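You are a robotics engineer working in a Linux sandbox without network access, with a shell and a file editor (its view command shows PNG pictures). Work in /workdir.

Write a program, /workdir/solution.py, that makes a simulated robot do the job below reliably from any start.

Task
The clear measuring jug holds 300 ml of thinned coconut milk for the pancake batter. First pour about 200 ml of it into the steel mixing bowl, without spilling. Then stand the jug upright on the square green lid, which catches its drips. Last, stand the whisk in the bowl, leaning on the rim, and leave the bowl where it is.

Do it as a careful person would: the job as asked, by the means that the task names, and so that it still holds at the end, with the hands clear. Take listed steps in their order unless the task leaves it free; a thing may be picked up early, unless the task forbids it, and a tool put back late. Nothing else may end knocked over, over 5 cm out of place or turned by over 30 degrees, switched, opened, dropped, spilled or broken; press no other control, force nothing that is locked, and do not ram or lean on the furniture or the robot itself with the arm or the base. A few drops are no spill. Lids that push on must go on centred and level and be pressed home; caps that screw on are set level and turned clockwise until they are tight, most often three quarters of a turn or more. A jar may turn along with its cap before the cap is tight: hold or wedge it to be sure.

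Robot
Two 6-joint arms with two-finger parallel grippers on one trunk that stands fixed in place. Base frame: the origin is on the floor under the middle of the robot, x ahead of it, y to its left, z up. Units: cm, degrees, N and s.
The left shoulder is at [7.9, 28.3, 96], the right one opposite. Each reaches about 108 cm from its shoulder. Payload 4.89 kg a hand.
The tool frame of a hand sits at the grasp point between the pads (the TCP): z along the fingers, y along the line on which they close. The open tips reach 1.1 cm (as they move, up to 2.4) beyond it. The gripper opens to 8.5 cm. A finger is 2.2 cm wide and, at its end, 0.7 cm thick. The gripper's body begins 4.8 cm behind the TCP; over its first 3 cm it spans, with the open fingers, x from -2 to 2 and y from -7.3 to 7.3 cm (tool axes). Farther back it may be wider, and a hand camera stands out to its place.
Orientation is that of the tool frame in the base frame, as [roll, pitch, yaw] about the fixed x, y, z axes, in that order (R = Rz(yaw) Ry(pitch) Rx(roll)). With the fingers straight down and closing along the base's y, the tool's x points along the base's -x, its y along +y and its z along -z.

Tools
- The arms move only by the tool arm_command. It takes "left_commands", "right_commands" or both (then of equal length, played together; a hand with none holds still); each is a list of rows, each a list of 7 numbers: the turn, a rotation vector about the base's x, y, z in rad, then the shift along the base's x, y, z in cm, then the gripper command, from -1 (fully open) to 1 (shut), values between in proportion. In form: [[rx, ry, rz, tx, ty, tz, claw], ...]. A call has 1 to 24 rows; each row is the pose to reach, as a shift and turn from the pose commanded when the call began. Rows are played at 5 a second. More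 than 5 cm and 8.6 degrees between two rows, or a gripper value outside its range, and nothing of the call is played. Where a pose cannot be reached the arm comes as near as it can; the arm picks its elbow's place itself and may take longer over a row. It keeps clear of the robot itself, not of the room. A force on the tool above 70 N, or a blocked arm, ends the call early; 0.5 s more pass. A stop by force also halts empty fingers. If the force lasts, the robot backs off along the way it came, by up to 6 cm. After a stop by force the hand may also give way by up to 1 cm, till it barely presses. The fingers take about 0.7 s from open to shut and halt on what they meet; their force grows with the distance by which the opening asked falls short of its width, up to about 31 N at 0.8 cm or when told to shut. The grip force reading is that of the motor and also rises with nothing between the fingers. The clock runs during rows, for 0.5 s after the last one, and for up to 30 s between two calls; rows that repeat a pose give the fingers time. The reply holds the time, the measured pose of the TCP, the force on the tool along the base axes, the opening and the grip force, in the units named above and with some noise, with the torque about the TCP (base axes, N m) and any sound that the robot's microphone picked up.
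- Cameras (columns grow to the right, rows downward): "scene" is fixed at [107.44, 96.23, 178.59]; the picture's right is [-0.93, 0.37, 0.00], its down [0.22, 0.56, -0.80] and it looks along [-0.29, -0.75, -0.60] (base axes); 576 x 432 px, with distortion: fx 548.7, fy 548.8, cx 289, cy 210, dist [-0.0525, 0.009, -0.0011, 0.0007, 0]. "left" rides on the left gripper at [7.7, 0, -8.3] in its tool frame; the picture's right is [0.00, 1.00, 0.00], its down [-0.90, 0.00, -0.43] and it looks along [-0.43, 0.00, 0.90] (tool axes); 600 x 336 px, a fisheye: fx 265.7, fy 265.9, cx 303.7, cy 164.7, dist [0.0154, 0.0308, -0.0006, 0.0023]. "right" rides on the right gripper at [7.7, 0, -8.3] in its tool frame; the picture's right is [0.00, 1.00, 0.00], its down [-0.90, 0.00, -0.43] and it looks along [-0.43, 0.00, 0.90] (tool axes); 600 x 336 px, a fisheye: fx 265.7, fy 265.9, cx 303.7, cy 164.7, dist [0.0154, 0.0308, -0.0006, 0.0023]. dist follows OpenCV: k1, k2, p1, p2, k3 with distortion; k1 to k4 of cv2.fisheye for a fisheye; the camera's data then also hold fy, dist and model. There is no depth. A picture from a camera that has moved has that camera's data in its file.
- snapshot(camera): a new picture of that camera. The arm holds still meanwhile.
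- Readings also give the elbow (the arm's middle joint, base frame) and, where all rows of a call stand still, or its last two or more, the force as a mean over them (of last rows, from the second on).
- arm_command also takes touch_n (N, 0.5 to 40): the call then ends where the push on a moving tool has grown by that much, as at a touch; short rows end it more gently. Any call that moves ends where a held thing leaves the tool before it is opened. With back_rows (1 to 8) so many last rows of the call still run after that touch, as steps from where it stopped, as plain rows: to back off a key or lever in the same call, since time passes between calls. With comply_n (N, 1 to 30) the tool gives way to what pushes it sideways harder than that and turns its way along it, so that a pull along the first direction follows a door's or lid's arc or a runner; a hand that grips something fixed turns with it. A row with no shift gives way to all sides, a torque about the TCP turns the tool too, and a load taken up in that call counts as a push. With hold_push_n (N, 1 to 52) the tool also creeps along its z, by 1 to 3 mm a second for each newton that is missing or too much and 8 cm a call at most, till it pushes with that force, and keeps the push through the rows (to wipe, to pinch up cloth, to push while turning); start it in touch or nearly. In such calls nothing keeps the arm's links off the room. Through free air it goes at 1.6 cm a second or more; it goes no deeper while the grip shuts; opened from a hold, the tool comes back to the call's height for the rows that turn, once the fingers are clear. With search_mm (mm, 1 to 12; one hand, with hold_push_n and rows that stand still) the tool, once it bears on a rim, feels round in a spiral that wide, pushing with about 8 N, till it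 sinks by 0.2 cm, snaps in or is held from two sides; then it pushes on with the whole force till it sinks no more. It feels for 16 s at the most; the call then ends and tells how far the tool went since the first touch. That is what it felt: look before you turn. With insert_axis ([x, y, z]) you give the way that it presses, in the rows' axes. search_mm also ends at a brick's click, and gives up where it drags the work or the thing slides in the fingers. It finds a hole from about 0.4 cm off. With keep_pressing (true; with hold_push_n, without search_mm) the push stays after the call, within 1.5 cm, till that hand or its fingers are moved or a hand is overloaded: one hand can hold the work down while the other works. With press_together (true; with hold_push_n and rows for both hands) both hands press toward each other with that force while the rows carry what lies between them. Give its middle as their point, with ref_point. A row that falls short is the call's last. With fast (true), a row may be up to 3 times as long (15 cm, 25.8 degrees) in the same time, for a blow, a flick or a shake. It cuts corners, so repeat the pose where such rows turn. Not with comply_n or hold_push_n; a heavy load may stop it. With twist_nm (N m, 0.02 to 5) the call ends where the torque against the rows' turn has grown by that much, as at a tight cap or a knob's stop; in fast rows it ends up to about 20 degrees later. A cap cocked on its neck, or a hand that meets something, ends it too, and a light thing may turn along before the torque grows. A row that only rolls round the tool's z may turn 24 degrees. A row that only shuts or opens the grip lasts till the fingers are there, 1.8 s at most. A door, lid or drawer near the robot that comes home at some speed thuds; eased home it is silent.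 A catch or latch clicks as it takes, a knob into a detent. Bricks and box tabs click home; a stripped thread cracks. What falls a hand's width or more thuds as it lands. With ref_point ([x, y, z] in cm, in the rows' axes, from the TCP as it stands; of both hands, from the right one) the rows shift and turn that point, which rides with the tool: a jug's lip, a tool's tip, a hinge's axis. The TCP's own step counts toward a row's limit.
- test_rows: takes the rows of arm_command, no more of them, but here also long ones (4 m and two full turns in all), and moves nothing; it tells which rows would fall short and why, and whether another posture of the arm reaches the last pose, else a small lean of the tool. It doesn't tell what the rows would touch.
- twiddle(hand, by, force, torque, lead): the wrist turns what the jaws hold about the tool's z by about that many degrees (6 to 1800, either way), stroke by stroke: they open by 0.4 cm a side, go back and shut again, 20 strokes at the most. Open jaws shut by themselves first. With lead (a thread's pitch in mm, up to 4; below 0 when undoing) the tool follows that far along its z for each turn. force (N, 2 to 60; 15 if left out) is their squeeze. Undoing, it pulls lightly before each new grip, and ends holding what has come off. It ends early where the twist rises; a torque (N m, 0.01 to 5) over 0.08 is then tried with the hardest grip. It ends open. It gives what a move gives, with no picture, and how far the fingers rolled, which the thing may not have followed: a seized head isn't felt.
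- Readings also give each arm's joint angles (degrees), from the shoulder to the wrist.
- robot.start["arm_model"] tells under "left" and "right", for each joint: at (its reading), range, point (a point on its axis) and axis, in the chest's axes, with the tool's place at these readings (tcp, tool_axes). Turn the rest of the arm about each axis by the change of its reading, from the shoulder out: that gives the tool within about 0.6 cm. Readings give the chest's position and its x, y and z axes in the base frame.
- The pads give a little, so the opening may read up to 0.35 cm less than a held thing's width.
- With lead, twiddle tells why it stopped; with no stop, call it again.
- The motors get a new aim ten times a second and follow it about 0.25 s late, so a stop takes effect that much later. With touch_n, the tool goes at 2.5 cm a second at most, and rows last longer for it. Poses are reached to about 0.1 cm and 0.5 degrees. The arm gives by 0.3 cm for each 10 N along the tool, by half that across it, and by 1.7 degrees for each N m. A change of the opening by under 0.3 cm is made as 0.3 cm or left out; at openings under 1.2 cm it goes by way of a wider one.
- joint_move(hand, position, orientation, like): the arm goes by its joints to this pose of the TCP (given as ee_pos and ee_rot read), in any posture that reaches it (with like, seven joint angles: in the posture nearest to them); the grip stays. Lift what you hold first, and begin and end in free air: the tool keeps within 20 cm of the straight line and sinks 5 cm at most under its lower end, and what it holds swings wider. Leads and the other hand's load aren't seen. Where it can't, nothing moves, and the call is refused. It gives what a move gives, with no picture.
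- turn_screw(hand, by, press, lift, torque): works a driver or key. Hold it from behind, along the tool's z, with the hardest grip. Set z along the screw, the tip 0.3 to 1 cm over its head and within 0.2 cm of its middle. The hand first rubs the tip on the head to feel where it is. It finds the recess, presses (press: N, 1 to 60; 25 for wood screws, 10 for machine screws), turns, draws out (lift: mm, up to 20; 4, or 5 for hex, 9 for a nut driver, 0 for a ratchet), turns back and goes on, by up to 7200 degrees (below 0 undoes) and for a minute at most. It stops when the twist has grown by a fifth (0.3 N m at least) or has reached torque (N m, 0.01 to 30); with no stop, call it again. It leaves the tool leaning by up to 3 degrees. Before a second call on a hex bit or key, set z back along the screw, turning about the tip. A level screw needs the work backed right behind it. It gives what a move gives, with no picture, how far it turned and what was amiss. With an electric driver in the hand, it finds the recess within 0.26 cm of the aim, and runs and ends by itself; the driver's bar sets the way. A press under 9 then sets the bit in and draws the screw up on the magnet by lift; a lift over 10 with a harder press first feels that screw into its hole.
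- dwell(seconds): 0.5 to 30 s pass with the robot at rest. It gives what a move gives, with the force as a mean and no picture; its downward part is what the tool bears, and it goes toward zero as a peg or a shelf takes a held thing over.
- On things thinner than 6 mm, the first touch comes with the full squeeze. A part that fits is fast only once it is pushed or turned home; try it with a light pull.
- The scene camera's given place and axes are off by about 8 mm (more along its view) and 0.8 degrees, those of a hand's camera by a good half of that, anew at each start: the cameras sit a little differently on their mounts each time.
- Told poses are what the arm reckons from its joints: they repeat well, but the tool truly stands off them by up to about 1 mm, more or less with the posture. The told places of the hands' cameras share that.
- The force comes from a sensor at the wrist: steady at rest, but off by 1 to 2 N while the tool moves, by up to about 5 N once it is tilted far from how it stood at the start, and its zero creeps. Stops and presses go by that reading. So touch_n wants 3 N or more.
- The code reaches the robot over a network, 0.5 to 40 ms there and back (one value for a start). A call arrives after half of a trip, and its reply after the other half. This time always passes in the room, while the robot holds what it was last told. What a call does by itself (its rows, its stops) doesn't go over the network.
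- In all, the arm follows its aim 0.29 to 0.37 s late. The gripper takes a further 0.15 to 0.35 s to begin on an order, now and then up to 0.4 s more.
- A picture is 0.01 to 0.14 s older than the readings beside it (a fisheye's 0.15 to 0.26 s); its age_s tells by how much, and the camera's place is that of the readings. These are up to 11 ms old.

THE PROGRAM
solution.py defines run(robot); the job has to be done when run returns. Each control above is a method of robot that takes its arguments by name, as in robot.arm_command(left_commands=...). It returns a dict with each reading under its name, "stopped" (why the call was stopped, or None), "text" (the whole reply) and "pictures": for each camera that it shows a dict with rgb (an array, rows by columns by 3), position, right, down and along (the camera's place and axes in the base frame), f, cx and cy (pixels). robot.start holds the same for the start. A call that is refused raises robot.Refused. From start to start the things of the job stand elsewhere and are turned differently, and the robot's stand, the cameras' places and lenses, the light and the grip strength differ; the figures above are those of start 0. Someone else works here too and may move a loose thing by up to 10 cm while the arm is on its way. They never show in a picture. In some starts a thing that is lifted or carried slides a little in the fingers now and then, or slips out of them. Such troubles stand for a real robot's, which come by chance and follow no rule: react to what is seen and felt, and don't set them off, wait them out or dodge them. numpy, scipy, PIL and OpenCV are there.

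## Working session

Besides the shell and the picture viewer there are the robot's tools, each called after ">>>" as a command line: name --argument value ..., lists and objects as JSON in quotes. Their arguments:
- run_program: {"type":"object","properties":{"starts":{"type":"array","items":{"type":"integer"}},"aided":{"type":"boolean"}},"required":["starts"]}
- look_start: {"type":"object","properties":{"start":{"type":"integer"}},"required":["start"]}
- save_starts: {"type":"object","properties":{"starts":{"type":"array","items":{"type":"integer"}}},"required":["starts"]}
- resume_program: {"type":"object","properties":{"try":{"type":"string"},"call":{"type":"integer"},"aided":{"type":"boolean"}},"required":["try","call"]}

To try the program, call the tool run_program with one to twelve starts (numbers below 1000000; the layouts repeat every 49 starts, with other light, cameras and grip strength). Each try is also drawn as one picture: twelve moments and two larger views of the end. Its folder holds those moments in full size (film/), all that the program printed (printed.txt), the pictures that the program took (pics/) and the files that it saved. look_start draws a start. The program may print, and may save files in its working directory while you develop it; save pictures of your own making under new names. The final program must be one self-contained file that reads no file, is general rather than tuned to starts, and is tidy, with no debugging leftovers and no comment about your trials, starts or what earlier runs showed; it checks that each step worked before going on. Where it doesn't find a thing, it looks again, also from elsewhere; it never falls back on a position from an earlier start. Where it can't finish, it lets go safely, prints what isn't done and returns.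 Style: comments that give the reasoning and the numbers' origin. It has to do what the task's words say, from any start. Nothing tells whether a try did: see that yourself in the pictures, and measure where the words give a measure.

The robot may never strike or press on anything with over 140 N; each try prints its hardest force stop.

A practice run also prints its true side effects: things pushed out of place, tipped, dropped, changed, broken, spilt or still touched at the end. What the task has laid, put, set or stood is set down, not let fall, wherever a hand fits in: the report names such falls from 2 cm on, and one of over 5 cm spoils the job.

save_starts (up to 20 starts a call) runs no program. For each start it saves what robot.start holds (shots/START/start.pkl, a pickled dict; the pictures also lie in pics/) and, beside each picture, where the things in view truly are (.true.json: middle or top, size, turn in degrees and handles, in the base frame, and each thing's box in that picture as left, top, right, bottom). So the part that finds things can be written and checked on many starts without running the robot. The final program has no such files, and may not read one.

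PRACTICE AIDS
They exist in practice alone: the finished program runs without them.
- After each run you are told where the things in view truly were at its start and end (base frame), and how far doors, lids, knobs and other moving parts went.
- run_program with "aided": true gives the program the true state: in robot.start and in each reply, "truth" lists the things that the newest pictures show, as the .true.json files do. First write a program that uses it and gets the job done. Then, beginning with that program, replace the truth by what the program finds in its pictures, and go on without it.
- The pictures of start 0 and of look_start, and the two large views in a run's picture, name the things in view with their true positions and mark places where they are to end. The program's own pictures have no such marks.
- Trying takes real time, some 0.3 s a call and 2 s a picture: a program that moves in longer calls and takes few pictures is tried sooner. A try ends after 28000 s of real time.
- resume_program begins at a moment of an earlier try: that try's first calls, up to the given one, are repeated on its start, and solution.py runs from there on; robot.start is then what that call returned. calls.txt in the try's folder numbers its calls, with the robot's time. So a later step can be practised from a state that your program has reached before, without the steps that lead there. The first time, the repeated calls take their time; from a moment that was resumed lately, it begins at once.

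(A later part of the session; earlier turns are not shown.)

```bash
cd /workdir && md5sum solution.py solution_v36.py && ls src && wc -l src/*.py && diff -r src src_v36; cat src/40_plan.py
```

```text
7308c397ec1ca1be33ce0d48945419fd  solution.py
7308c397ec1ca1be33ce0d48945419fd  solution_v36.py
00_head.py
10_geom.py
20_arm.py
30_view.py
32_shapes.py
34_fit.py
36_eyes.py
40_plan.py
50_job.py
   40 src/00_head.py
   88 src/10_geom.py
  177 src/20_arm.py
  146 src/30_view.py
   96 src/32_shapes.py
  139 src/34_fit.py
   58 src/36_eyes.py
  207 src/40_plan.py
  476 src/50_job.py
 1427 total
diff -r src/20_arm.py src_v36/20_arm.py
145,147d144
<     def inward(self, tool):
<         return unit((self.model.base - tool[:3, 3]) * [1, 1, 0])
< 
150c147,148
<         return max((shift(*(max(rise, 0) * (UP + share * self.inward(tool)))) @ tool for share in (0, 0.3, 0.6)),
---
>         inward = unit((self.model.base - tool[:3, 3]) * [1, 1, 0])
>         return max((shift(*(max(rise, 0) * (UP + share * inward))) @ tool for share in (0, 0.3, 0.6)),
157d154
<         That raises the wrist, so under the wall shelf it may first have to come 10 cm nearer on the level.
169d165
<         nearer = self.model.inverse(np.array([shift(*(10 * self.inward(high))) @ high for high in highs]))[0]
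171c167
<         for stations in ([start, end], [start, drawn_in, end], [start, *nearer, end]):
---
>         for stations in ([start, end], [start, drawn_in, end]):


# ---------------------------------------------------------------- planning

HEADINGS = np.arange(-180, 180, 15)
CARRY = 13.5  # things travel this high, over the bowl, the jug and the small things on the counter
BACK = 8.0  # a grasp begins this far back, where the camera has the whole jug in view
LEAST, ENOUGH, EASY = -0.3, 1.2, 4.0  # room: what will just do, what a plan should leave, and plenty
HOPELESS = -900  # a score below this has a step in it that is out of reach
STEEPEST = 74  # the jug is never tipped further; less than 40 ml would stay in it


def rim_grip(angle, side, lean):
    """The pads on the jug's wall, so many degrees round from the spout, and following its flare.

    The hand leans along the wall, camera up, toward either side. It goes as deep as keeps its
    knuckles over the rim, so that the jug may slide a good way before it is lost.
    """
    depth = min(2.0, 3.4 - lean / 20)
    return (turn("z", angle) @ shift(6.3, 0, JUG_HEIGHT) @ turn("y", 6) @ shift(0, 0, -depth)
            @ turn("z", 90 * side) @ turn("y", 180 + lean))


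def whisk_grip(side, lean):
    """The pads on the outer half of the handle, which ends up outside the bowl.

    The shut tips reach 2.3 cm past the TCP, so it stays high enough for them to miss the counter.
    """
    back = 1.3 + abs(lean) / 50
    return shift(-9.0, 0, 1.3) @ turn("y", -lean) @ turn("z", 90 + 90 * side) @ turn("y", 180) @ shift(0, 0, -back)


# The jug's slim handle pivots between the pads, and so does the wall at its sides once the jug is
# tipped. Right beside the handle the tipping load presses across the pads, which they bear well.
# Each grip comes with a cost, in cm of room: a moderate lean holds best and gives the camera the best view.
# Past 29 degrees the pads sit shallower on the wall, so the full jug is only held so where reach demands it.
POURING_GRIPS = [(rim_grip(angle, side, lean), abs(lean - 24) / 20 + (lean > 29))
                 for angle, side, lean in itertools.product((153, -153), (1, -1), (12, 24, 29, 36))]
CARRYING_GRIPS = [(rim_grip(sign * angle, side, lean), (lean - 20) / 14) for sign, angle, side, lean
                  in itertools.product((1, -1), range(50, 151, 10), (1, -1), (20, 34, 48))]
WHISK_GRIPS = [(whisk_grip(side, lean), abs(lean - 10) / 20 + (side < 0))
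               for side, lean in itertools.product((1, -1), (-10, 10, 25, 40, 52))]


def tipped(tilt):
    """The jug tipped about its lip, which stays 4 cm short of the spot that is poured at.

    The lip comes down as far as leaves 2 cm between the jug's belly and the bowl's rim.
    """
    height = np.interp(tilt, [30, 48, 56, 68], [20.8, 16.6, 15.5, 14.6])
    return shift(-4, 0, height) @ turn("y", tilt) @ shift(-JUG_LIP, 0, -JUG_HEIGHT)


def tilt_leaving(milk):
    """The tilt at which this much stays in the jug. The spout's V only runs freely 1.6 cm short of its tip."""
    def surplus(tilt):
        jug = turn("y", tilt)
        return milk_volume(jug, apply(jug, [JUG_LIP - 1.6, 0, JUG_HEIGHT])[2]) - np.clip(milk, 5, 900)

    return brentq(surplus, 0, 89)


def leaning(bowl, heading):
    """The whisk as it comes to rest in the bowl: raised by 40 degrees, its balloon just past the middle."""
    return standing(bowl[:2, 3], heading) @ shift(-5.85, 0, 10.0) @ turn("y", 40) @ shift(0, 0, -WHISK_RADIUS)


def all_round(place, height=0.0):
    return np.array([standing(place[:2, 3], heading, height) for heading in HEADINGS])


class Options:
    """The ways of doing one step with one hold: goals for the thing, and its paths there.

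    Each has the room that it leaves the arm, and a score in which room counts the more the less there is.
    """

    def __init__(self, hold, goals, paths, obstacles, cost):
        tools = paths @ hold.grip
        self.hold, self.goals, self.paths = hold, goals, paths
        self.room = hold.arm.model.room_along(tools, obstacles)
        self.roll = hold.arm.model.inverse(tools[:, 0])[0][:, 5]
        self.score = np.interp(self.room, [LEAST - 0.01, LEAST, ENOUGH, EASY], [-999, -12, -2, 0]) - hold.cost - cost

    def merit(self, roll):
        """The score when coming from this angle of the last joint: a long swing of the wrist costs."""
        return self.score - np.interp(np.abs(self.roll - roll), [0, 150, 200, 350], [0, 1, 4, 5])

    def before(self, later):
        """Count in the best of the next step's options with the same hold."""
        self.score = self.score + later.merit(self.roll[:, None]).max(-1)
        self.room = np.minimum(self.room, later.room.max())
        return self

    def ranked(self):
        """The options within reach, the best from where the arm is now first: the pose overhead, and the goal."""
        order = np.argsort(-self.merit(self.hold.arm.joints[5]))
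        return [(self.paths[i, 0], self.goals[i]) for i in order if self.room[i] >= LEAST]


class Hold:
    """A way to hold a thing: the arm, and the pose of its tool in the thing's frame."""

    def __init__(self, arm, grip, cost=0.0):
        self.arm, self.grip, self.cost = arm, grip, cost

    def visits(self, places, obstacles, cost=0.0):
        """Setting the thing down in these poses, or taking it from there.

        A path runs from overhead straight down the last 4 cm to the place itself; then comes the empty
        hand's way back. Far out, overhead is a little nearer the shoulder, to save reach. Near by it
        isn't: what slips out there would fall toward the counter's edge.
        """
        inward = (self.arm.model.base - places[:, :3, 3]) * [1, 1, 0]
        nearer = np.interp(np.linalg.norm(inward, axis=1, keepdims=True), [66, 76], [0, 4])
        overhead = places.copy()
        overhead[:, :3, 3] += CARRY * UP + nearer * unit(inward)
        drawn_back = places @ self.grip @ shift(0, 0, -BACK) @ np.linalg.inv(self.grip)
        paths = np.stack([overhead, shift(0, 0, 4) @ places, places, drawn_back], 1)
        return Options(self, places, paths, obstacles, cost)

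    def refuges(self, places, origin, obstacles):
        """Putting the jug down at one of these places, as near as may be to how it stood.

        As a last resort it comes down askew, on the edge of its foot, and settles when it is let go:
        16 degrees about the pinch bring the wrist 10 cm nearer, and are a third of what would topple it.
        """
        goals, costs = [], []
        for place, swing in itertools.product(places, (0, 8, -8, 16, -16)):
            swung = place @ self.grip @ turn("y", swing) @ np.linalg.inv(self.grip)
            goals.append(pose(place[:3, 3] + UP * JUG_INSIDE * abs(np.sin(np.radians(swing))), swung[:3, :3]))
            turned = abs(wrap(heading_of(place) - heading_of(origin)))
            costs.append(apart(place, origin) / 5 + turned / 10 + 4 * abs(swing))
        return self.visits(np.array(goals), obstacles, np.array(costs))

    def pours(self, bowl, jug, obstacles):
        """Pouring, never from the back wall: best from where the jug stands and at the bowl's middle."""
        headings, nearer = (grid.ravel() for grid in np.meshgrid(np.arange(-125, 126, 5), (0, 3)))
        inward = unit(self.arm.model.base[:2] - bowl[:2, 3])
        spots = np.array([standing(bowl[:2, 3] + inward * n, heading) for heading, n in zip(headings, nearer)])
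        path = np.array([shift(0, 0, 4) @ tipped(30)] + [tipped(tilt) for tilt in (30, 48, 60, STEEPEST)])
        cost = np.abs(wrap(headings - bearing(bowl[:2, 3] - jug[:2, 3]))) / 60 + nearer
        return Options(self, spots, spots[:, None] @ path, obstacles, cost)

    def way(self, start, goal, rise, obstacles):
        """Tool poses that carry the thing from one pose to another, turning it about the vertical; or None.

        The last joint can't cross from +175 to -175 degrees, so the turn may go the long way round.
        On that way the hand leans away from the robot, so the thing is drawn near the shoulder for it.
        """
        model, shares = self.arm.model, np.linspace(0, 1, 41)
        line = start[:3, 3] + np.outer(shares, goal[:3, 3] - start[:3, 3])
        outward = (line - model.base) * [1, 1, 0]
        azimuth = bearing(outward.T) - bearing(outward[0])
        short = wrap(heading_of(goal) - heading_of(start) - azimuth[-1])
        midway = np.sin(np.pi / 2 * np.clip(4 * np.minimum(shares, 1 - shares), 0, 1))[:, None]
        ends = model.room([start @ self.grip, goal @ self.grip], obstacles).min()
        ways = []
        for radius, swing, wait, tipping in itertools.product(
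                (200, 85, 76, 68, 60, 54), (short, short - np.copysign(360, short)), (0, 0.08, 0.17),
                (shares, 3 * shares, 3 * shares - 2)):
            excess = np.maximum(np.linalg.norm(outward, axis=1, keepdims=True) - radius, 0)
            headings = azimuth + swing * np.interp(shares, [wait, 1 - wait], [0, 1])
            tip = np.outer(np.clip(tipping, 0, 1), turn_between(start, turn("z", -headings[-1]) @ goal))
            turns = Rotation.from_rotvec(np.outer(headings, UP), degrees=True) * Rotation.from_rotvec(tip)
            things = np.tile(start, (len(shares), 1, 1))
            things[:, :3, :3] = turns.as_matrix() @ start[:3, :3]
            things[:, :3, 3] = line + midway * (rise * UP - excess * unit(outward))
            tools = things @ self.grip
            ways.append((min(model.room_along(tools, obstacles), ends - 0.4, ENOUGH), list(tools[1:])))
        room, tools = max(ways, key=lambda way: way[0])  # of those that leave enough room, the most direct
        return tools if room >= min(ends - 0.5, LEAST) else None


def best_taking(onward, place, obstacles):
    """Given each hold's options for the next step: the best hold's way of taking the thing, and those options."""
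    pairs = [(later.hold.visits(place[None], obstacles).before(later), later) for later in onward]
    return max(pairs, key=lambda pair: pair[0].score[0])


def stopovers(jug, others, obstacles):
    """Poses to stand the jug in for a new grip: where it stood, or on the way to the job's other things.

    Between them the counter is free, as long as the handle keeps clear of the things themselves.
    """
    here = jug[:2, 3]
    ways = [unit(a[:2, 3] + b[:2, 3] - 2 * here) for a, b in itertools.combinations_with_replacement(others, 2)]
    places = [here] + [here + way * far for way in ways for far in (5, 10, 16, 22)]
    clear = [min(np.hypot(p[0] - x, p[1] - y) - radius for x, y, radius, _ in obstacles) for p in places]
    places = [p for p, gap in zip(places, clear) if gap > JUG_REACH + 1.5] or [here]
    return np.array([standing(p, heading) for p in places for heading in HEADINGS])


def relays(holds, stops, origin, onward, obstacles):
    """For each hold, the options of standing the jug at a stopover from which another hold can go on."""
    onward = sorted(onward, key=lambda later: -later.score.max())[:60]
    further = np.max([later.hold.visits(stops, obstacles).before(later).score for later in onward], axis=0)
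    cost = np.linalg.norm(stops[:, :2, 3] - origin[:2, 3], axis=1) / 15 - further
    promising = np.argsort(cost)[:150]
    return [hold.visits(stops[promising], obstacles, cost[promising]) for hold in holds]


def viewing(eye, target, down):
    """The tool pose whose camera looks from the eye at the target, with that heading down in its picture."""
    along = unit(np.subtract(target, eye))
    right = unit(np.cross(turn("z", down)[:3, 0], along))
    return pose(eye, np.column_stack([right, np.cross(along, right), along])) @ np.linalg.inv(MOUNT)
```

```bash
cd /workdir && cat src/50_job.py
```

```text
# ---------------------------------------------------------------- the job

# Where the left camera stands, what it looks at, and which way is down in its picture; the right one
# mirrors this. The three survey views differ in slant and roll, which is what shows a camera's errors.
SURVEY = [((56, 22, 126), (74, 20), 0), ((72, 40, 120), (78, 20), -65), ((68, 2, 120), (78, 24), 60)]
LOOKOUT = ((36, 60, 126), (74, 4), -55)
# The opening to come with, and the least and most that it may read round the jug's wall or the whisk's handle.
GRASPS = {"jug": (2.5, 0.2, 1.1), "whisk": (4.5, 1.5, 2.4)}
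# The things as upright cylinders along their own x: where, radius, height.
BULK = {"bowl": [(0, BOWL_RIM, BOWL_HEIGHT)], "lid": [(0, 7.0, 1.1)],
        "jug": [(0, 6.7, 12.6), (-8, 1.5, 10.7), (7.5, 1.2, 12.6)],
        "whisk": [(-12, 2, 2.5), (-7, 2, 2.5), (-2, 2, 3), (4, 2.5, 5), (11, 3.5, 5.4)]}
READING_TILTS = (42, 36, 30)  # short of where the full jug begins to run, so it can be read right over the bowl


def same_place(name, a, b):
    turned = abs(wrap(heading_of(a) - heading_of(b))) if name in GRASPS else 0
    return apart(a, b) < 1.5 and turned < 12


class Job:
    def __init__(self, robot):
        self.arms = [Arm(robot, side) for side in ("left", "right")]
        self.eyes = Eyes(robot)
        self.place = {}  # where each thing last stood or lay
        self.held = self.hold = self.first_grip = None
        self.milk = TOLD_MILK  # what the jug holds now
        self.full = None  # what it held at first

    # ------------------------------------------------------------ looking

    def aim_camera(self, arm, eye, target, down):
        mirror = np.array([1, 1 if arm.side == "left" else -1, 1])
        arm.travel(viewing(eye * mirror, np.r_[target, COUNTER] * mirror, down * mirror[1]), self.obstacles())

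    def park(self, arm):
        self.aim_camera(arm, *LOOKOUT)
        arm.open_to(WIDEST)

    def use(self, arm):
        """Only one arm at a time is over the counter; the other watches from the side."""
        self.park(self.other(arm))

    def other(self, arm):
        return self.arms[arm is self.arms[0]]

    def look(self, arm):
        arm.rest()  # a picture is up to 0.26 s old, and the arm must have stood still by then
        return self.eyes.view(arm.side, arm.reading("gripper_width"))

    def look_from_all_sides(self, arm):
        other = self.other(arm)
        return [self.look(arm), self.eyes.view(other.side, other.reading("gripper_width")), self.eyes.view("scene")]

    def kind(self, name, guess):
        """How a thing has to be looked for, given where it may be."""
        if name == "lid" and self.held == "jug":
            return "half-hidden lid"  # the milk and the arm may block two of the three views
        partner = {"jug": "lid", "lid": "jug"}.get(name)
        if partner in self.place and apart(guess, self.place[partner]) < LID_HALF + JUG_INSIDE:
            return "stacked " + name
        return "leaning whisk" if name == "whisk" and tilt_of(guess) > 20 else name

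    def see(self, name, views, guess):
        return self.eyes.see(self.kind(name, guess), views, guess, self.milk)

    def search(self, name, views):
        """The sighting of a thing wherever it is, or None. Its last place comes first, as other things look alike."""
        sighting = self.glance(name, views) if name in self.place else None
        if name == "whisk" and self.whisk_was_at_bowl():
            guesses = [leaning(self.place["bowl"], heading) for heading in HEADINGS]
            sighting = best_of([sighting] + [self.see(name, views, guess) for guess in guesses])
        if not sighting:
            tries = (self.see(name, views, guess) for guess in self.eyes.guesses(name, views, self.milk))
            sighting = next((seen for seen in tries if seen and shows_in_most(name, views, seen)), None)
        if name == "jug" and sighting:
            return self.see(name, views, facing(views, sighting))
        return sighting

    def survey(self):
        """Find all four things from both hands' stations; what isn't found is looked for from further spots."""
        missing = list(BULK)
        for aside in ([0, 0, 0], [5, -6, -3], [-4, 8, 3]):
            views = []
            for arm in self.arms[::-1]:
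                self.use(arm)
                for eye, target, down in SURVEY:
                    self.aim_camera(arm, np.add(eye, aside), np.add(target, aside[:2]), down)
                    views.append(self.look(arm))
            views.append(self.eyes.view("scene"))
            if not self.eyes.errors:
                self.eyes.calibrate(views)
            for name in missing[:]:
                if sighting := self.search(name, views):
                    missing.remove(name)
                    self.place[name] = sighting.place
                    if name == "jug" and self.full is None:
                        # A millimetre of level is 9 ml, so the stated amount stands unless it is clearly not so.
                        off = milk_volume(sighting.place, sighting.level) - TOLD_MILK
                        self.full = self.milk = TOLD_MILK + off * np.interp(abs(off), [12, 24], [0, 1])
            if not missing:
                return
        raise Lost("could not find the " + " or the ".join(missing))

    def glance(self, name, views):
        """The sighting of a thing at or near its last place, or None."""
        last = self.place[name]
        sighting = self.see(name, views, last)
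        if self.kind(name, last).startswith(("stacked", "leaning")):
            return sighting
        # A thing that was moved may still overlap its old outline, so a better place is always looked for.
        return unless_beaten(sighting, self.see(name, views, self.eyes.guesses(name, views, self.milk, last)[0]))

    def confirm(self, arm, *names):
        """Check with an empty hand that things are in their places; if in doubt, survey the counter again."""
        views = self.look_from_all_sides(arm)
        seen = {name: self.glance(name, views) for name in names}
        if all(now and same_place(name, now.place, self.place[name]) for name, now in seen.items()):
            self.place.update({name: now.place for name, now in seen.items()})
        else:
            self.survey()

    def obstacles(self, *without):
        """The things on the counter as upright cylinders."""
        tops = [(apply(place, [x, 0, height]), radius) for name, place in self.place.items()
                if name not in without and name != self.held for x, radius, height in BULK[name]]
        return [(top[0], top[1], radius, top[2] - COUNTER) for top, radius in tops]

    # ------------------------------------------------------------ taking, carrying and setting down

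    def holds(self, grips):
        return [Hold(arm, *grip) for arm in self.arms for grip in grips]

    @property
    def carried(self):
        return self.hold.arm.aim @ np.linalg.inv(self.hold.grip)

    def gripping(self, arm, name):
        _, least, most = GRASPS[name]
        return least < arm.reading("gripper_width") < most

    def take(self, name, taking):
        """Take a thing up. Returns False if a close look shows that it has been moved."""
        hold, arm, planned = taking.hold, taking.hold.arm, self.place[name]

        def come_near():
            self.use(arm)
            arm.open_to(GRASPS[name][0])
            arm.travel(self.place[name] @ hold.grip @ shift(0, 0, -BACK), self.obstacles())

        come_near()
        self.confirm(arm, name)
        if not same_place(name, planned, self.place[name]):
            return False
        come_near()
        overhead, above, there, back = hold.visits(self.place[name][None], []).paths[0] @ hold.grip
        met = arm.move(there, cm=0.5, touch_n=8)
        if not met:
            arm.open_to(0)
        if met or not self.gripping(arm, name):
            arm.open_to(GRASPS[name][0])
            arm.move(back, cm=2)
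            raise Trouble(f"the fingers missed the {name}")
        self.held, self.hold, self.first_grip = name, Hold(arm, hold.grip), hold.grip
        arm.move(above, cm=1.5)
        if not self.check_grip():
            raise Trouble(f"the {name} does not sit well in the fingers")
        arm.move(overhead, cm=3)
        return True

    def feel_grip(self):
        self.hold.arm.rest()
        if not self.gripping(self.hold.arm, self.held):
            raise Trouble(f"the {self.held} slipped out of the fingers")

    def see_grip(self, kind, milk, doubt=0):
        """Measure how the jug sits in the fingers now. Returns the sighting, or None.

        It may have slid down, or swung about the pinch. A fit finds its way from some 10 degrees off,
        so guesses 18 degrees to either side leave no gap.
        """
        arm = self.hold.arm
        self.feel_grip()
        views = [self.look(arm)]

        def seen(swings, volumes):
            guesses = (arm.aim @ turn("y", swing) @ np.linalg.inv(self.hold.grip) @ shift(0, 0, -slide)
                       for swing in swings for slide in (0, 1.5))
            return best_of(self.eyes.see(kind, views, guess, volume, arm.aim)
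                           for guess in guesses for volume in volumes)

        sighting = unless_beaten(seen([0], np.unique([milk - doubt, milk, milk + doubt])), seen([-18, 18], [milk]))
        if sighting:
            self.hold.grip = np.linalg.inv(sighting.place) @ arm.aim
        return sighting

    def check_grip(self):
        """Whether the thing sits well in the fingers.

        Of the whisk the hand's camera only sees the handle. It may droop, but what it is set on turns it back.
        """
        if self.held == "whisk":
            self.feel_grip()
            return True
        return self.see_grip("held jug", self.milk) is not None and not self.jug_has_slid()

    def jug_has_slid(self):
        """By more than half of the pads' 4 cm."""
        return self.hold.grip[2, 3] - self.first_grip[2, 3] > 2

    def approach(self, options, aside=0.0):
        """Carry the thing over the best goal that there is a way to, or so far short of it. Returns the goal."""
        arm, obstacles = self.hold.arm, self.obstacles()
        rise = 4.0 if self.held == "whisk" else 0.0  # the whisk's ends may swing over the jug on its lid
        for overhead, goal in options.ranked():
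            beside = shift(*(aside * unit((goal - goal @ self.hold.grip)[:3, 3] * [1, 1, 0]))) @ overhead
            stop = beside if arm.model.room(beside @ self.hold.grip, obstacles) > ENOUGH else overhead
            way = self.hold.way(self.carried, stop, rise * (apart(self.carried, stop) > 3), obstacles)
            if way:
                arm.move(*way, cm=3.5, degrees=7)
                return goal
        raise Trouble(f"the {arm.side} arm cannot take the {self.held} there")

    def come_over(self, name, options, aside=0.0):
        """Carry the thing over the bowl or the lid, following that if it has been moved. Returns the goal."""
        for _ in range(3):
            self.approach(options(), aside)
            self.check_grip()  # if the thing has swung on the way, the hand needs other poses from here on
            last, now = self.place[name], self.glance(name, self.look_from_all_sides(self.hold.arm))
            if not now:
                break
            self.place[name] = now.place
            if same_place(name, last, now.place):
                return self.approach(options())
        raise Trouble(f"the {name} is not where it was")

    def reaches(self, goal):
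        """Whether the arm can bring the thing straight into this pose, as it now sits in the fingers."""
        arm = self.hold.arm
        return arm.model.room_along([arm.aim, goal @ self.hold.grip]) > LEAST

    def is_over(self, place):
        """Whether it is still about as it was lifted: up to 4 cm inward, and swung by up to 25 degrees."""
        return apart(self.carried, place) < 5 and np.linalg.norm(turn_between(self.carried, place)) < np.radians(25)

    def lower(self, goal):
        """Bring the thing down on its place, let go and draw back."""
        arm, name = self.hold.arm, self.held
        arm.move(shift(0, 0, 4) @ goal @ self.hold.grip, cm=3)
        self.check_grip()
        tool = goal @ self.hold.grip
        arm.move(shift(0, 0, 1.2) @ tool, cm=1.5)
        # The jug goes on until it is felt to stand. The bowl is too light to be felt before it gives way.
        arm.move(shift(0, 0, -1.2 if name == "jug" else 0.3) @ tool, cm=0.25, touch_n=4)
        self.place[name] = goal
        self.held = self.hold = None
        arm.open_to(GRASPS[name][0])
        arm.move(arm.aim @ shift(0, 0, -BACK), cm=2)

    def let_go(self):
        """After trouble: put back what is still in the fingers.

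        A jug that has swung in them may no longer reach its own place; then another will do.
        """
        if not self.held:
            return
        arm, place = self.hold.arm, self.place[self.held]
        arm.rest()
        if not self.gripping(arm, self.held):
            self.place[self.held] = standing(self.carried[:2, 3], heading_of(self.carried))
            self.held = self.hold = None
        elif self.is_over(place) and self.reaches(place):
            self.lower(place)
        elif self.held == "whisk":
            self.lower(self.approach(self.hold.visits(place[None], self.obstacles())))
        else:
            goal = self.approach(self.hold.refuges([place, *self.stops()], place, self.obstacles()))
            self.lower(goal)
            self.place["jug"] = standing(goal[:2, 3], heading_of(goal))

    def stops(self):
        return stopovers(self.place["jug"], [self.place[n] for n in ("bowl", "lid", "whisk")], self.obstacles("jug"))

    def stopover(self, holds, onward):
        return relays(holds, self.stops(), self.place["jug"], onward, self.obstacles("jug"))

    def stand_by_the_way(self, options):
        arm = self.hold.arm
        self.lower(self.approach(options))
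        self.confirm(arm, "jug")

    def fetch_jug(self, onward):
        """Take the jug in a hold with which it can go on; if it stands badly for that, first stand it better."""
        wanted = min(ENOUGH, max(later.room.max() for later in onward()))
        for _ in range(6):
            jug, obstacles = self.place["jug"], self.obstacles("jug")
            taking, _ = best_taking(onward(), jug, obstacles)
            if taking.room[0] >= max(wanted, LEAST):
                if self.take("jug", taking):
                    return
                continue
            holds = [hold for hold in self.holds(CARRYING_GRIPS) if hold.visits(jug[None], obstacles).room[0] > LEAST]
            if not holds:
                break
            taking, later = best_taking(self.stopover(holds, onward()), jug, obstacles)
            if taking.score[0] < HOPELESS:
                break
            if self.take("jug", taking):
                self.stand_by_the_way(later)
                wanted = LEAST
        raise Trouble("neither arm can take the jug there")

    # ------------------------------------------------------------ pouring

    def onto_lid(self, hold):
        return hold.visits(all_round(self.place["lid"], LID_SEAT), self.obstacles("jug", "lid"))

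    def pouring(self, holds):
        """The options for pouring, if possible only those from which the lid can be reached as well."""
        def pours():
            return [hold.pours(self.place["bowl"], self.place["jug"], self.obstacles("jug")) for hold in holds]

        through = [option.before(self.onto_lid(option.hold)) for option in pours()]
        return through if max(option.room.max() for option in through) > (LEAST if self.held else 0.5) else pours()

    def tip(self, spot, tilt, degrees=4.0):
        """Tip the jug about its lip to this tilt, by so many degrees a row."""
        now = tilt_of(self.carried)
        tilts = np.linspace(now, tilt, int(abs(tilt - now) / 4) + 2)[1:]
        self.hold.arm.move(*[spot @ tipped(t) @ self.hold.grip for t in tilts], cm=2, degrees=degrees)

    def read_milk(self, spot, expected):
        """Measure what is in the jug. Tipped, it shows that best: the surface's edges move a millimetre for 3 ml.

        If the milk doesn't stand out clearly, another tilt puts something else behind it.
        """
        sightings = []
        for tilt in READING_TILTS:
            self.tip(spot, tilt)
            sightings.append(self.see_grip("tipped jug", expected, doubt=25))
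            best = best_of(sightings)
            if best and best.score > 0.42:
                break
        if not best:
            raise Trouble("the milk in the jug cannot be seen")
        return milk_volume(best.place, best.level)

    def pour(self):
        """Pour in portions, measuring what is left after each, since what is too much can't be taken back."""
        self.fetch_jug(lambda: self.pouring(self.holds(POURING_GRIPS)))
        spot = self.come_over("bowl", lambda: self.pouring([self.hold])[0])
        arm = self.hold.arm
        arm.move(spot @ tipped(30) @ self.hold.grip, cm=2)
        try:
            milk = self.read_milk(spot, self.milk)
            if self.milk < self.full:  # after an interruption
                self.milk = milk
            keep, lag = self.full - TO_POUR, 0.0  # lag: how much further than reckoned the jug has to be tipped
            for _ in range(12):
                if self.has_poured():
                    return
                if self.jug_has_slid():
                    raise Trouble("the jug is sliding out of the fingers")
                bowl = self.glance("bowl", self.look_from_all_sides(arm))
                if bowl and apart(bowl.place, self.place["bowl"]) > 2.5:  # less than that does no harm
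                    raise Trouble("the bowl has been moved")
                # A degree of tilt is 13 ml, and the tilt may be off by 4 degrees at first and by 1 later:
                # so 70 ml are held back, then about 20. The last step is made large enough for the milk to run.
                aim = keep + max(0.4 * (self.milk - keep) - 10, -3)
                tilt = min(tilt_leaving(aim) + lag, STEEPEST)
                if not self.reaches(spot @ tipped(tilt)):
                    raise Trouble("the jug has swung in the fingers and can't be tipped that far")
                self.tip(spot, min(tilt_leaving(self.milk) + lag, tilt) - 5)
                self.milk = aim
                self.tip(spot, tilt, degrees=0.7)
                arm.rest(4)  # until the stream has thinned to a trickle
                tool = arm.aim
                self.milk = self.read_milk(spot, aim)
                # The new look at the grip may tell another tilt for that pour; the lower one errs toward too little.
                lag = min(tilt, tilt_of(tool @ np.linalg.inv(self.hold.grip))) - tilt_leaving(self.milk)
            raise Trouble("the milk does not run as it should")
        finally:
            self.tip(spot, 30)
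            arm.move(arm.raised(arm.aim, 4, self.obstacles()))

    def has_poured(self):
        """Less than 8 ml more can't be poured on purpose: that is little over half a degree of tilt."""
        return self.full is not None and self.full - self.milk > TO_POUR - 8

    # ------------------------------------------------------------ the jug and the whisk

    def stand_jug(self):
        def onward():
            return [self.onto_lid(hold) for hold in self.holds(CARRYING_GRIPS)]

        if self.held and self.onto_lid(self.hold).room.max() < LEAST:
            self.stand_by_the_way(self.stopover([self.hold], onward())[0])
        if not self.held:
            self.fetch_jug(onward)
        arm = self.hold.arm
        # From straight above the milk would hide the lid, so the last look at it is from 9 cm beside.
        self.lower(self.come_over("lid", lambda: self.onto_lid(self.hold), aside=9))
        self.confirm(arm, "jug", "lid")

    def jug_is_on_lid(self):
        """Within 1.2 cm of the middle the foot is borne all round, and the lid's low rim tilts it by 3 degrees."""
        jug = self.place["jug"]
        return self.held != "jug" and apart(jug, self.place["lid"]) < 1.2 and tilt_of(jug) < 7

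    def into_bowl(self, hold):
        return hold.visits(np.array([leaning(self.place["bowl"], heading) for heading in HEADINGS]),
                           self.obstacles("bowl", "whisk"))

    def stand_whisk(self):
        taking, _ = best_taking([self.into_bowl(hold) for hold in self.holds(WHISK_GRIPS)],
                                self.place["whisk"], self.obstacles("whisk"))
        if taking.room[0] < LEAST:
            raise Trouble("neither arm can take the whisk to the bowl")
        if self.take("whisk", taking):
            self.lower(self.come_over("bowl", lambda: self.into_bowl(self.hold)))
            self.confirm(taking.hold.arm, "bowl", "whisk")

    def whisk_was_at_bowl(self):
        """Whether it was last known so near that it may have come to lean in the bowl."""
        return len(self.place) == len(BULK) and apart(self.place["whisk"], self.place["bowl"]) < 1.5 * BOWL_RIM

    def whisk_is_in_bowl(self):
        whisk = self.place["whisk"]
        balloon = whisk @ shift(11, 0, WHISK_RADIUS)
        return self.held != "whisk" and apart(balloon, self.place["bowl"]) < 6 and tilt_of(whisk) > 25

    # ------------------------------------------------------------ all in order

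    def undone(self):
        """The steps that remain, going by what was last seen."""
        steps = [("pouring 200 ml into the bowl", self.has_poured, self.pour),
                 ("standing the jug on the lid", self.jug_is_on_lid, self.stand_jug),
                 ("standing the whisk in the bowl", self.whisk_is_in_bowl, self.stand_whisk)]
        return [(text, step) for text, done, step in steps if len(self.place) < len(BULK) or not done()]

    def work(self):
        """Do the next step until none is left. After trouble, put things back, find them anew and go on."""
        in_order = False
        for _ in range(14):
            try:
                if not in_order:
                    self.let_go()
                    self.survey()
                    in_order = True
                if not self.undone():
                    return
                _, step = self.undone()[0]
                step()
            except Trouble as trouble:
                print(f"Trouble: {trouble}.")
                in_order = False
                if isinstance(trouble, Lost):
                    return

    def withdraw(self):
        self.let_go()
        for arm in sorted(self.arms, key=lambda arm: -arm.aim[0, 3]):  # first the one that is further out
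            self.park(arm)


def run(robot):
    job = Job(robot)
    job.work()
    try:
        job.withdraw()
    except Trouble as trouble:
        print(f"Trouble: {trouble}.")
    undone = [text for text, _ in job.undone()]
    print("Not done: " + "; ".join(undone) + "." if undone else f"Done, with {job.full - job.milk:.0f} ml poured.")
```

```bash
cd /workdir && cat src/00_head.py src/10_geom.py src/20_arm.py; cat tools/fake.py
```

```text
"""Pour 200 ml from the jug into the bowl, stand the jug on the green lid, stand the whisk in the bowl.

The hands' cameras first survey the counter, whose marble pattern also tells how each camera sits on its
mount. Things are found by fitting their outlines to several pictures at once. The jug is held by its wall and
tipped about its lip in portions, and what is left in it is measured after each. Every step is checked by
sight or feel; after trouble the things are put back, found anew, and the job goes on from where it stands.

Lengths are in cm, angles in degrees, volumes in ml. A pose is a 4 x 4 matrix in the base frame.
"""
import collections
import functools
import itertools

import cv2
import numpy as np
from scipy.ndimage import gaussian_filter1d, maximum_filter
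from scipy.optimize import brentq, least_squares
from scipy.spatial.transform import Rotation

TOLD_MILK, TO_POUR = 300.0, 200.0  # from the task's words
WIDEST = 8.5  # the gripper's full opening

# The kitchen and the utensils, as measured on them. A thing's frame has its origin in the middle of its foot,
# and its x toward the jug's spout or the whisk's balloon.
COUNTER = 80.0  # the height of the worktop
SHELF_FRONT, SHELF_UNDERSIDE = 92.0, 142.0  # the nearest that the wall shelf comes, and its height
JUG_HEIGHT, JUG_RIM, JUG_LIP, JUG_REACH = 12.5, 6.55, 8.5, 9.6  # the radii are to the rim, spout and handle
JUG_FLOOR, JUG_INSIDE, JUG_FLARE = 0.4, 5.0, 0.09  # inside: the floor's height and radius, and the wall's slope
BOWL_HEIGHT, BOWL_RIM = 11.4, 11.4
LID_SEAT, LID_HALF = 0.6, 5.35  # how high the jug stands on the lid, and half the lid's width
WHISK_RADIUS = 2.7  # that of the balloon
UP = np.array([0.0, 0.0, 1.0])


class Trouble(Exception):
    """A step did not work, and the message says how."""


class Lost(Trouble):
    """A thing is nowhere to be seen, so trying again won't help."""


# ---------------------------------------------------------------- geometry

def pose(position, rotation):
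    result = np.eye(4)
    result[:3, :3], result[:3, 3] = rotation, position
    return result


def shift(x, y, z):
    return pose([x, y, z], np.eye(3))


def turn(axis, degrees):
    c, s = np.cos(np.radians(degrees)), np.sin(np.radians(degrees))
    i, j = {"x": (1, 2), "y": (2, 0), "z": (0, 1)}[axis]
    result = np.eye(4)
    result[i, i], result[i, j], result[j, i], result[j, j] = c, -s, s, c
    return result


def nudge(six):
    """The small motion made of a shift (cm) and a rotation vector (degrees)."""
    return pose(six[:3], Rotation.from_rotvec(six[3:], degrees=True).as_matrix())


def standing(place, heading, height=0.0):
    """The pose of a thing that is upright at this place, this high over the counter."""
    return shift(place[0], place[1], COUNTER + height) @ turn("z", heading)


def apply(frame, points):
    return np.asarray(points) @ frame[:3, :3].T + frame[:3, 3]


def unit(vectors):
    return vectors / np.maximum(np.linalg.norm(vectors, axis=-1, keepdims=True), 1e-9)


def wrap(degrees):
    return (degrees + 180) % 360 - 180


def bearing(vector):
    return np.degrees(np.arctan2(vector[1], vector[0]))


def heading_of(frame):
    return bearing(frame[:2, 0])


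def tilt_of(frame):
    return np.degrees(np.arccos(np.clip(frame[2, 2], -1, 1)))


def apart(a, b):
    """The level distance between two poses."""
    return np.linalg.norm(a[:2, 3] - b[:2, 3])


def turn_between(a, b):
    return Rotation.from_matrix(b[:3, :3] @ a[:3, :3].T).as_rotvec()


def blend(a, b, share):
    rotation = Rotation.from_rotvec(turn_between(a, b) * share).as_matrix() @ a[:3, :3]
    return pose(a[:3, 3] + (b[:3, 3] - a[:3, 3]) * share, rotation)


def distance_to_segment(points, a, b):
    share = np.sum((points - a) * (b - a), -1) / np.sum((b - a) ** 2, -1)
    return np.linalg.norm(points - a - np.clip(share, 0, 1)[..., None] * (b - a), axis=-1)


def paced(keys, cm, degrees):
    """Rows from the first key pose through the others, at most so far apart, easing in and out."""
    lengths = [max(np.linalg.norm(b[:3, 3] - a[:3, 3]) / cm,
                   np.degrees(np.linalg.norm(turn_between(a, b))) / degrees, 1e-6)
               for a, b in zip(keys, keys[1:])]
    marks = np.r_[0, np.cumsum(lengths)]
    steps = np.ones(int(np.ceil(marks[-1])) + 1)
    steps[[0, -1]] = 0.5
    rows = []
    for mark in np.cumsum(steps) / steps.sum() * marks[-1]:
        i = min(np.searchsorted(marks, mark) - 1, len(lengths) - 1)
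        rows.append(blend(keys[i], keys[i + 1], (mark - marks[i]) / lengths[i]))
    return rows


# ---------------------------------------------------------------- the arms

class Kinematics:
    """Closed-form kinematics of one arm in the posture it starts in: elbow up, wrist not flipped."""

    # Distances between the joint axes of robot.start["arm_model"]: upper arm, forearm, the wrist's
    # offset from the arm's plane, first to last wrist joint, and from there to the TCP.
    UPPER, FORE, OFFSET, WRIST, HAND = 42.5, 39.2, 13.4, 10.0, 24.2
    # Balls (x, y, z, radius) round the half-open gripper in its own frame: pads, knuckles, body, camera.
    GRIPPER = np.array([[0, 2.6, 0.7, 1.7], [0, -2.6, 0.7, 1.7], [0, 4.2, -6.5, 2.8], [0, -4.2, -6.5, 2.8],
                        [0, 0, -11, 4.5], [0, 0, -17, 4.5], [7.7, 0, -9.5, 3.0]])

    def __init__(self, model, chest):
        self.base = np.add(model["point"][0], chest)
        self.mirror = np.sign(model["axis"][0][2])
        self.limits = np.delete(model["range"], 2, axis=0)  # the third of the seven readings is a dummy

    def plane(self, azimuth):
        ahead = np.stack([np.cos(azimuth), np.sin(azimuth), 0 * azimuth], -1)
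        return ahead, np.cross(UP, ahead)

    def forward(self, joints):
        q = np.radians(joints)
        ahead, side = self.plane(self.mirror * q[0])
        upper, fore, link = (ahead * np.sin(a) + UP * np.cos(a)
                             for a in (q[1], q[1] + q[2], q[1] + q[2] - q[3] + np.pi / 2))
        z = self.mirror * np.cos(q[4]) * side + np.sin(q[4]) * np.cross(side, link)
        x = -link * np.cos(q[5]) - np.cross(z, link) * np.sin(self.mirror * q[5])
        position = (self.base + self.UPPER * upper + self.FORE * fore + self.mirror * self.OFFSET * side
                    + self.WRIST * link + self.HAND * z)
        return pose(position, np.column_stack([x, np.cross(z, x), z]))

    def inverse(self, tools):
        """For tool poses: the joint angles, the reach left over, and the elbow and wrist points."""
        x, z = tools[..., :3, 0], tools[..., :3, 2]
        wrist = tools[..., :3, 3] - self.HAND * z - self.base
        radius = np.maximum(np.hypot(wrist[..., 0], wrist[..., 1]), self.OFFSET)
        azimuth = np.arctan2(wrist[..., 1], wrist[..., 0]) - self.mirror * np.arcsin(self.OFFSET / radius)
        ahead, side = self.plane(azimuth)
        link = unit(np.cross(z, side))
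        knee = wrist - self.WRIST * link
        out, high = np.sum(knee * ahead, -1), knee[..., 2]
        span = np.hypot(out, high)
        bend = np.arccos(np.clip((span ** 2 - self.UPPER ** 2 - self.FORE ** 2) / (2 * self.UPPER * self.FORE), -1, 1))
        lean = np.arctan2(out, high) - np.arctan2(self.FORE * np.sin(bend), self.UPPER + self.FORE * np.cos(bend))
        pitch = lean + bend + np.pi / 2 - np.arctan2(np.sum(link * ahead, -1), link[..., 2])
        swing = np.arccos(np.clip(self.mirror * np.sum(z * side, -1), -1, 1))
        roll = self.mirror * np.arctan2(np.sum(np.cross(x, link) * z, -1), -np.sum(link * x, -1))
        joints = np.degrees(np.stack([self.mirror * azimuth, lean, bend, pitch, swing, roll], -1))
        middle = self.limits[3].mean()
        joints[..., 3] = wrap(joints[..., 3] - middle) + middle
        elbow = self.UPPER * (ahead * np.sin(lean)[..., None] + UP * np.cos(lean)[..., None])
        forearm_end = knee - self.mirror * self.OFFSET * side
        points = np.stack([elbow, forearm_end, knee, wrist], -2) + self.base
        return joints, self.UPPER + self.FORE - span, points

    def room(self, tools, obstacles=()):
        """How easily the arm takes these poses: the least of its margins, in cm; below 0 it doesn't.

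        Obstacles are upright cylinders (x, y, radius, height). Three degrees of a joint count as 1 cm.
        """
        tools = np.asarray(tools)
        joints, reach, points = self.inverse(tools)
        to_limit = np.minimum(joints - self.limits[:, 0], self.limits[:, 1] - joints).min(-1)
        to_singular = 90 - np.abs(joints[..., 4] - 90)
        centres = np.einsum("...ij,kj->...ki", tools[..., :3, :3], self.GRIPPER[:, :3]) + tools[..., None, :3, 3]
        to_forearm = distance_to_segment(centres, points[..., :1, :], points[..., 1:2, :]) - self.GRIPPER[:, 3] - 6
        centres = np.concatenate([centres, points[..., 1:, :]], -2)
        radii = np.r_[self.GRIPPER[:, 3], 7, 7, 7]  # the wrist's housings with their caps
        above = centres[..., 2] - COUNTER
        to_shelf = np.maximum(SHELF_FRONT - centres[..., 0], SHELF_UNDERSIDE - centres[..., 2]) - radii
        margins = [reach - 0.6, (to_limit - 3) / 3, (to_singular - 20) / 3, to_forearm.min(-1), to_shelf.min(-1),
                   3 * (above - radii)[..., 2:].min(-1)]  # only the pads may come down to the counter
        for x, y, radius, height in obstacles:
            beside = np.hypot(centres[..., 0] - x, centres[..., 1] - y) - radius
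            gap = np.hypot(np.maximum(beside, 0), np.maximum(above - height, 0)) - radii
            margins.append(3 * gap.min(-1))  # a third as much room to a thing is as good
        return np.min(margins, axis=0)

    def room_along(self, tools, obstacles=()):
        """The same for a whole path, on which the last joint must not leap across its dead zone."""
        tools = np.asarray(tools)
        roll = self.inverse(tools)[0][..., 5]
        leaps = (np.abs(np.diff(roll, axis=-1)) > 150).any(-1)
        return np.where(leaps, -99.0, self.room(tools, obstacles).min(-1))


class Arm:
    """One arm: keeps track of the pose last commanded, since rows are given relative to that."""

    def __init__(self, robot, side):
        self.robot, self.side = robot, side
        self.model = Kinematics(robot.start["arm_model"][side], robot.start["chest position"])
        self.reply = robot.start
        self.aim = self.measured
        self.claw = -1.0

    def reading(self, name):
        return self.reply[f"{self.side}_{name}"]

    @property
    def measured(self):
        rotation = Rotation.from_euler("xyz", self.reading("ee_rot"), degrees=True)
        return pose(self.reading("ee_pos"), rotation.as_matrix())

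    @property
    def joints(self):
        return self.model.inverse(self.aim)[0]

    def play(self, poses, **options):
        """Play rows. Returns whether a touch that was asked for ended them; other stops are trouble."""
        while poses:
            # Up to 24 rows a call, and fewer where their rotation vectors would grow past a quarter turn.
            part = list(itertools.takewhile(lambda p: np.linalg.norm(turn_between(self.aim, p)) < 1.6, poses[:24]))
            poses = poses[len(part):]
            rows = [np.r_[turn_between(self.aim, p), p[:3, 3] - self.aim[:3, 3], self.claw].tolist() for p in part]
            try:
                self.reply = self.robot.arm_command(**{self.side + "_commands": rows}, **options)
            except self.robot.Refused as refusal:
                raise Trouble(f"the {self.side} arm refused: {refusal}") from refusal
            self.aim = part[-1]
            stopped = self.reply["stopped"]
            if stopped or "out of reach" in self.reply["text"]:
                self.aim = self.measured  # the robot goes on from where it got to
                if stopped and "touch_n" in options:
                    return True
                if stopped or np.linalg.norm((part[-1] - self.aim)[:3, 3]) > 1:
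                    raise Trouble(f"the {self.side} arm stopped: {stopped or 'out of reach'}")
        return False

    def move(self, *keys, cm=4.5, degrees=7.5, **options):
        return self.play(paced([self.aim, *keys], cm, degrees), **options)

    def rest(self, seconds=0.5):
        self.reply = self.robot.dwell(seconds=seconds)

    def open_to(self, width):
        claw = 1 - 2 * width / WIDEST
        if claw != self.claw:
            self.claw = claw
            self.play([self.aim] * 3)

    def inward(self, tool):
        return unit((self.model.base - tool[:3, 3]) * [1, 1, 0])

    def raised(self, tool, rise, obstacles):
        """The pose this much higher, and nearer the shoulder if reach is short there."""
        return max((shift(*(max(rise, 0) * (UP + share * self.inward(tool)))) @ tool for share in (0, 0.3, 0.6)),
                   key=lambda high: min(self.model.room(high, obstacles), ENOUGH))

    def travel(self, goal, obstacles):
        """Take the empty hand to a goal: up, across over all things, and down again.

        Across it goes by its joints, which keeps them within their limits, if need be with the arm drawn in.
        That raises the wrist, so under the wall shelf it may first have to come 10 cm nearer on the level.
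        """
        if np.allclose(goal, self.aim, atol=1e-3):
            return
        if np.linalg.norm((goal - self.aim)[:3, 3]) < 3 and np.linalg.norm(turn_between(self.aim, goal)) < 0.25:
            self.move(goal)
            return
        # The pads keep 7 cm over the tallest thing, and over the 16 cm of the small things on the counter.
        over = COUNTER + max([16] + [height for *_, height in obstacles]) + 7
        highs = [self.raised(tool, over - tool[2, 3], obstacles) for tool in (self.aim, goal)]
        start, end = self.model.inverse(np.array(highs))[0]
        drawn_in = np.r_[(start[0] + end[0]) / 2, 0, 88, 88, 90, (start[5] + end[5]) / 2]
        nearer = self.model.inverse(np.array([shift(*(10 * self.inward(high))) @ high for high in highs]))[0]
        ends = self.model.room([self.aim, goal], obstacles).min()
        for stations in ([start, end], [start, drawn_in, end], [start, *nearer, end]):
            keys = [self.model.forward(a + (b - a) * share)
                    for a, b in zip(stations, stations[1:]) for share in np.linspace(0, 1, 25)]
            if self.model.room(keys, obstacles).min() >= min(ends, 0) and min(k[2, 3] for k in keys) > over - 3:
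                self.move(*keys, goal)
                return
        raise Trouble(f"the {self.side} arm has no free way")
"""dry run of the job with a fake robot: kinematics and logic only"""
import sys,json,pickle,time,traceback
src=''.join(open(f'/workdir/src/{f}').read() for f in ('00_head.py','10_geom.py','20_arm.py','30_view.py','32_shapes.py','34_fit.py','36_eyes.py','40_plan.py','50_job.py')); exec(src)
NAMES={'jug':'measuring jug','bowl':'steel mixing bowl','lid':'green tub lid','whisk':'whisk'}
class Robot:
    def __init__(s,st):
        s.start=pickle.load(open(f'/workdir/shots/{st}/start.pkl','rb')); s.r=dict(s.start); s.t=0; s.calls=0; s.minroom=99; s.minx=999
    def arm_command(s,left_commands=None,right_commands=None,**kw):
        side='left' if left_commands else 'right'; rows=np.array(left_commands or right_commands); s.t+=len(rows)*.2+.5; s.calls+=1
        d=np.diff(np.r_[np.zeros((1,7)),rows],axis=0); assert np.linalg.norm(d[:,3:6],axis=1).max()<=5 and np.linalg.norm(d[:,:3],axis=1).max()<=.15
        arm=[a for a in job.arms if a.side==side][0]
        T=[pose(arm.aim[:3,3]+r[3:6],Rotation.from_rotvec(r[:3]).as_matrix()@arm.aim[:3,:3]) for r in rows]
        s.minroom=min(s.minroom,float(arm.model.room_along([arm.aim]+T)))
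        if job.held: s.minx=min([s.minx]+[(t@np.linalg.inv(job.hold.grip))[0,3] for t in T])
        s.r=dict(s.r); s.r[side+'_gripper_width']=max((1-rows[-1][6])*4.25,2. if job.stage=='whisk' else .5); s.r['text']=''; s.r['stopped']=None; return s.r
    def dwell(s,seconds): s.t+=seconds; s.calls+=1; return s.r
Robot.Refused=KeyError; facing=lambda v,s:s.place; shows_in_most=lambda *a:True
class Eyes:
    def __init__(s,robot): s.errors=1
    def view(s,*a): return None
    def see(s,kind,views,guess,milk,tool=None):
        if tool is not None: milk=job.milk
        return Sighting(guess,milk_level(guess,milk),1.)
    def guesses(s,name,views,milk,near=None): return [job.place.get(name,TRUE[name])]
rng=np.random.default_rng(int(sys.argv[1]) if len(sys.argv)>1 else 0); noise=float(sys.argv[2]) if len(sys.argv)>2 else 0
def jog(c):
    a=rng.uniform(0,6.28); return np.array(c[:2])+noise*np.array([np.cos(a),np.sin(a)])
_take=Job.take; _lower=Job.lower
def take(s,name,t):
    global o; s.stage=name; o+=f' | {name} lean{np.degrees(np.arcsin(t.hold.grip[2,0])):.0f} {t.hold.arm.side[0].upper()} {t.room[0]:.1f} q6 {t.roll[0]:.0f}'; return _take(s,name,t)
def lower(s,goal,*a):
    global o; o+=f' ->q6 {s.hold.arm.joints[5]:.0f} {apart(goal,s.place[s.held]):.0f}cm {wrap(heading_of(goal)-heading_of(s.place[s.held])):.0f}'; return _lower(s,goal,*a)
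Job.take=take; Job.lower=lower
for st in ([int(x) for x in sys.argv[3:]] or range(49)):
    th={}
    for c in ('scene','left','right'):
        for t in json.load(open(f'/workdir/shots/{st}/pics/000_{c}.true.json'))['things']: th.setdefault(t['name'],t)
    TRUE={k:standing(jog(th[v]['centre']),th[v]['yaw']+rng.uniform(-3,3)*noise) for k,v in NAMES.items()}; TRUE['jug']=TRUE['jug']@turn('z',181.5)@shift(.63,0,0)
    if apart(TRUE['jug'],TRUE['bowl'])<21 or apart(TRUE['jug'],TRUE['lid'])<16 or min(np.linalg.norm(apply(TRUE['whisk'],[x,0,0])[:2]-TRUE[k][:2,3])-r for x in (-14,-7,0,7,14) for k,r in (('bowl',13),('lid',8),('jug',9)))<0: continue
    robot=Robot(st); job=Job(robot); job.stage=''; o=''; t0=time.time()
    try:
        job.survey(); job.pour(); job.stand_jug(); job.stand_whisk(); job.withdraw(); assert not job.undone(),job.undone()
    except Trouble as e: o+=' !!! '+str(e)+' '+str([f.name for f in traceback.extract_tb(e.__traceback__)][1:])
    print(f'{st:2d} {robot.t:.0f}s {robot.calls} room {robot.minroom:.1f} edge {robot.minx-min(t[0,3] for t in TRUE.values()):.0f} cpu {time.time()-t0:.1f}'+o)
```

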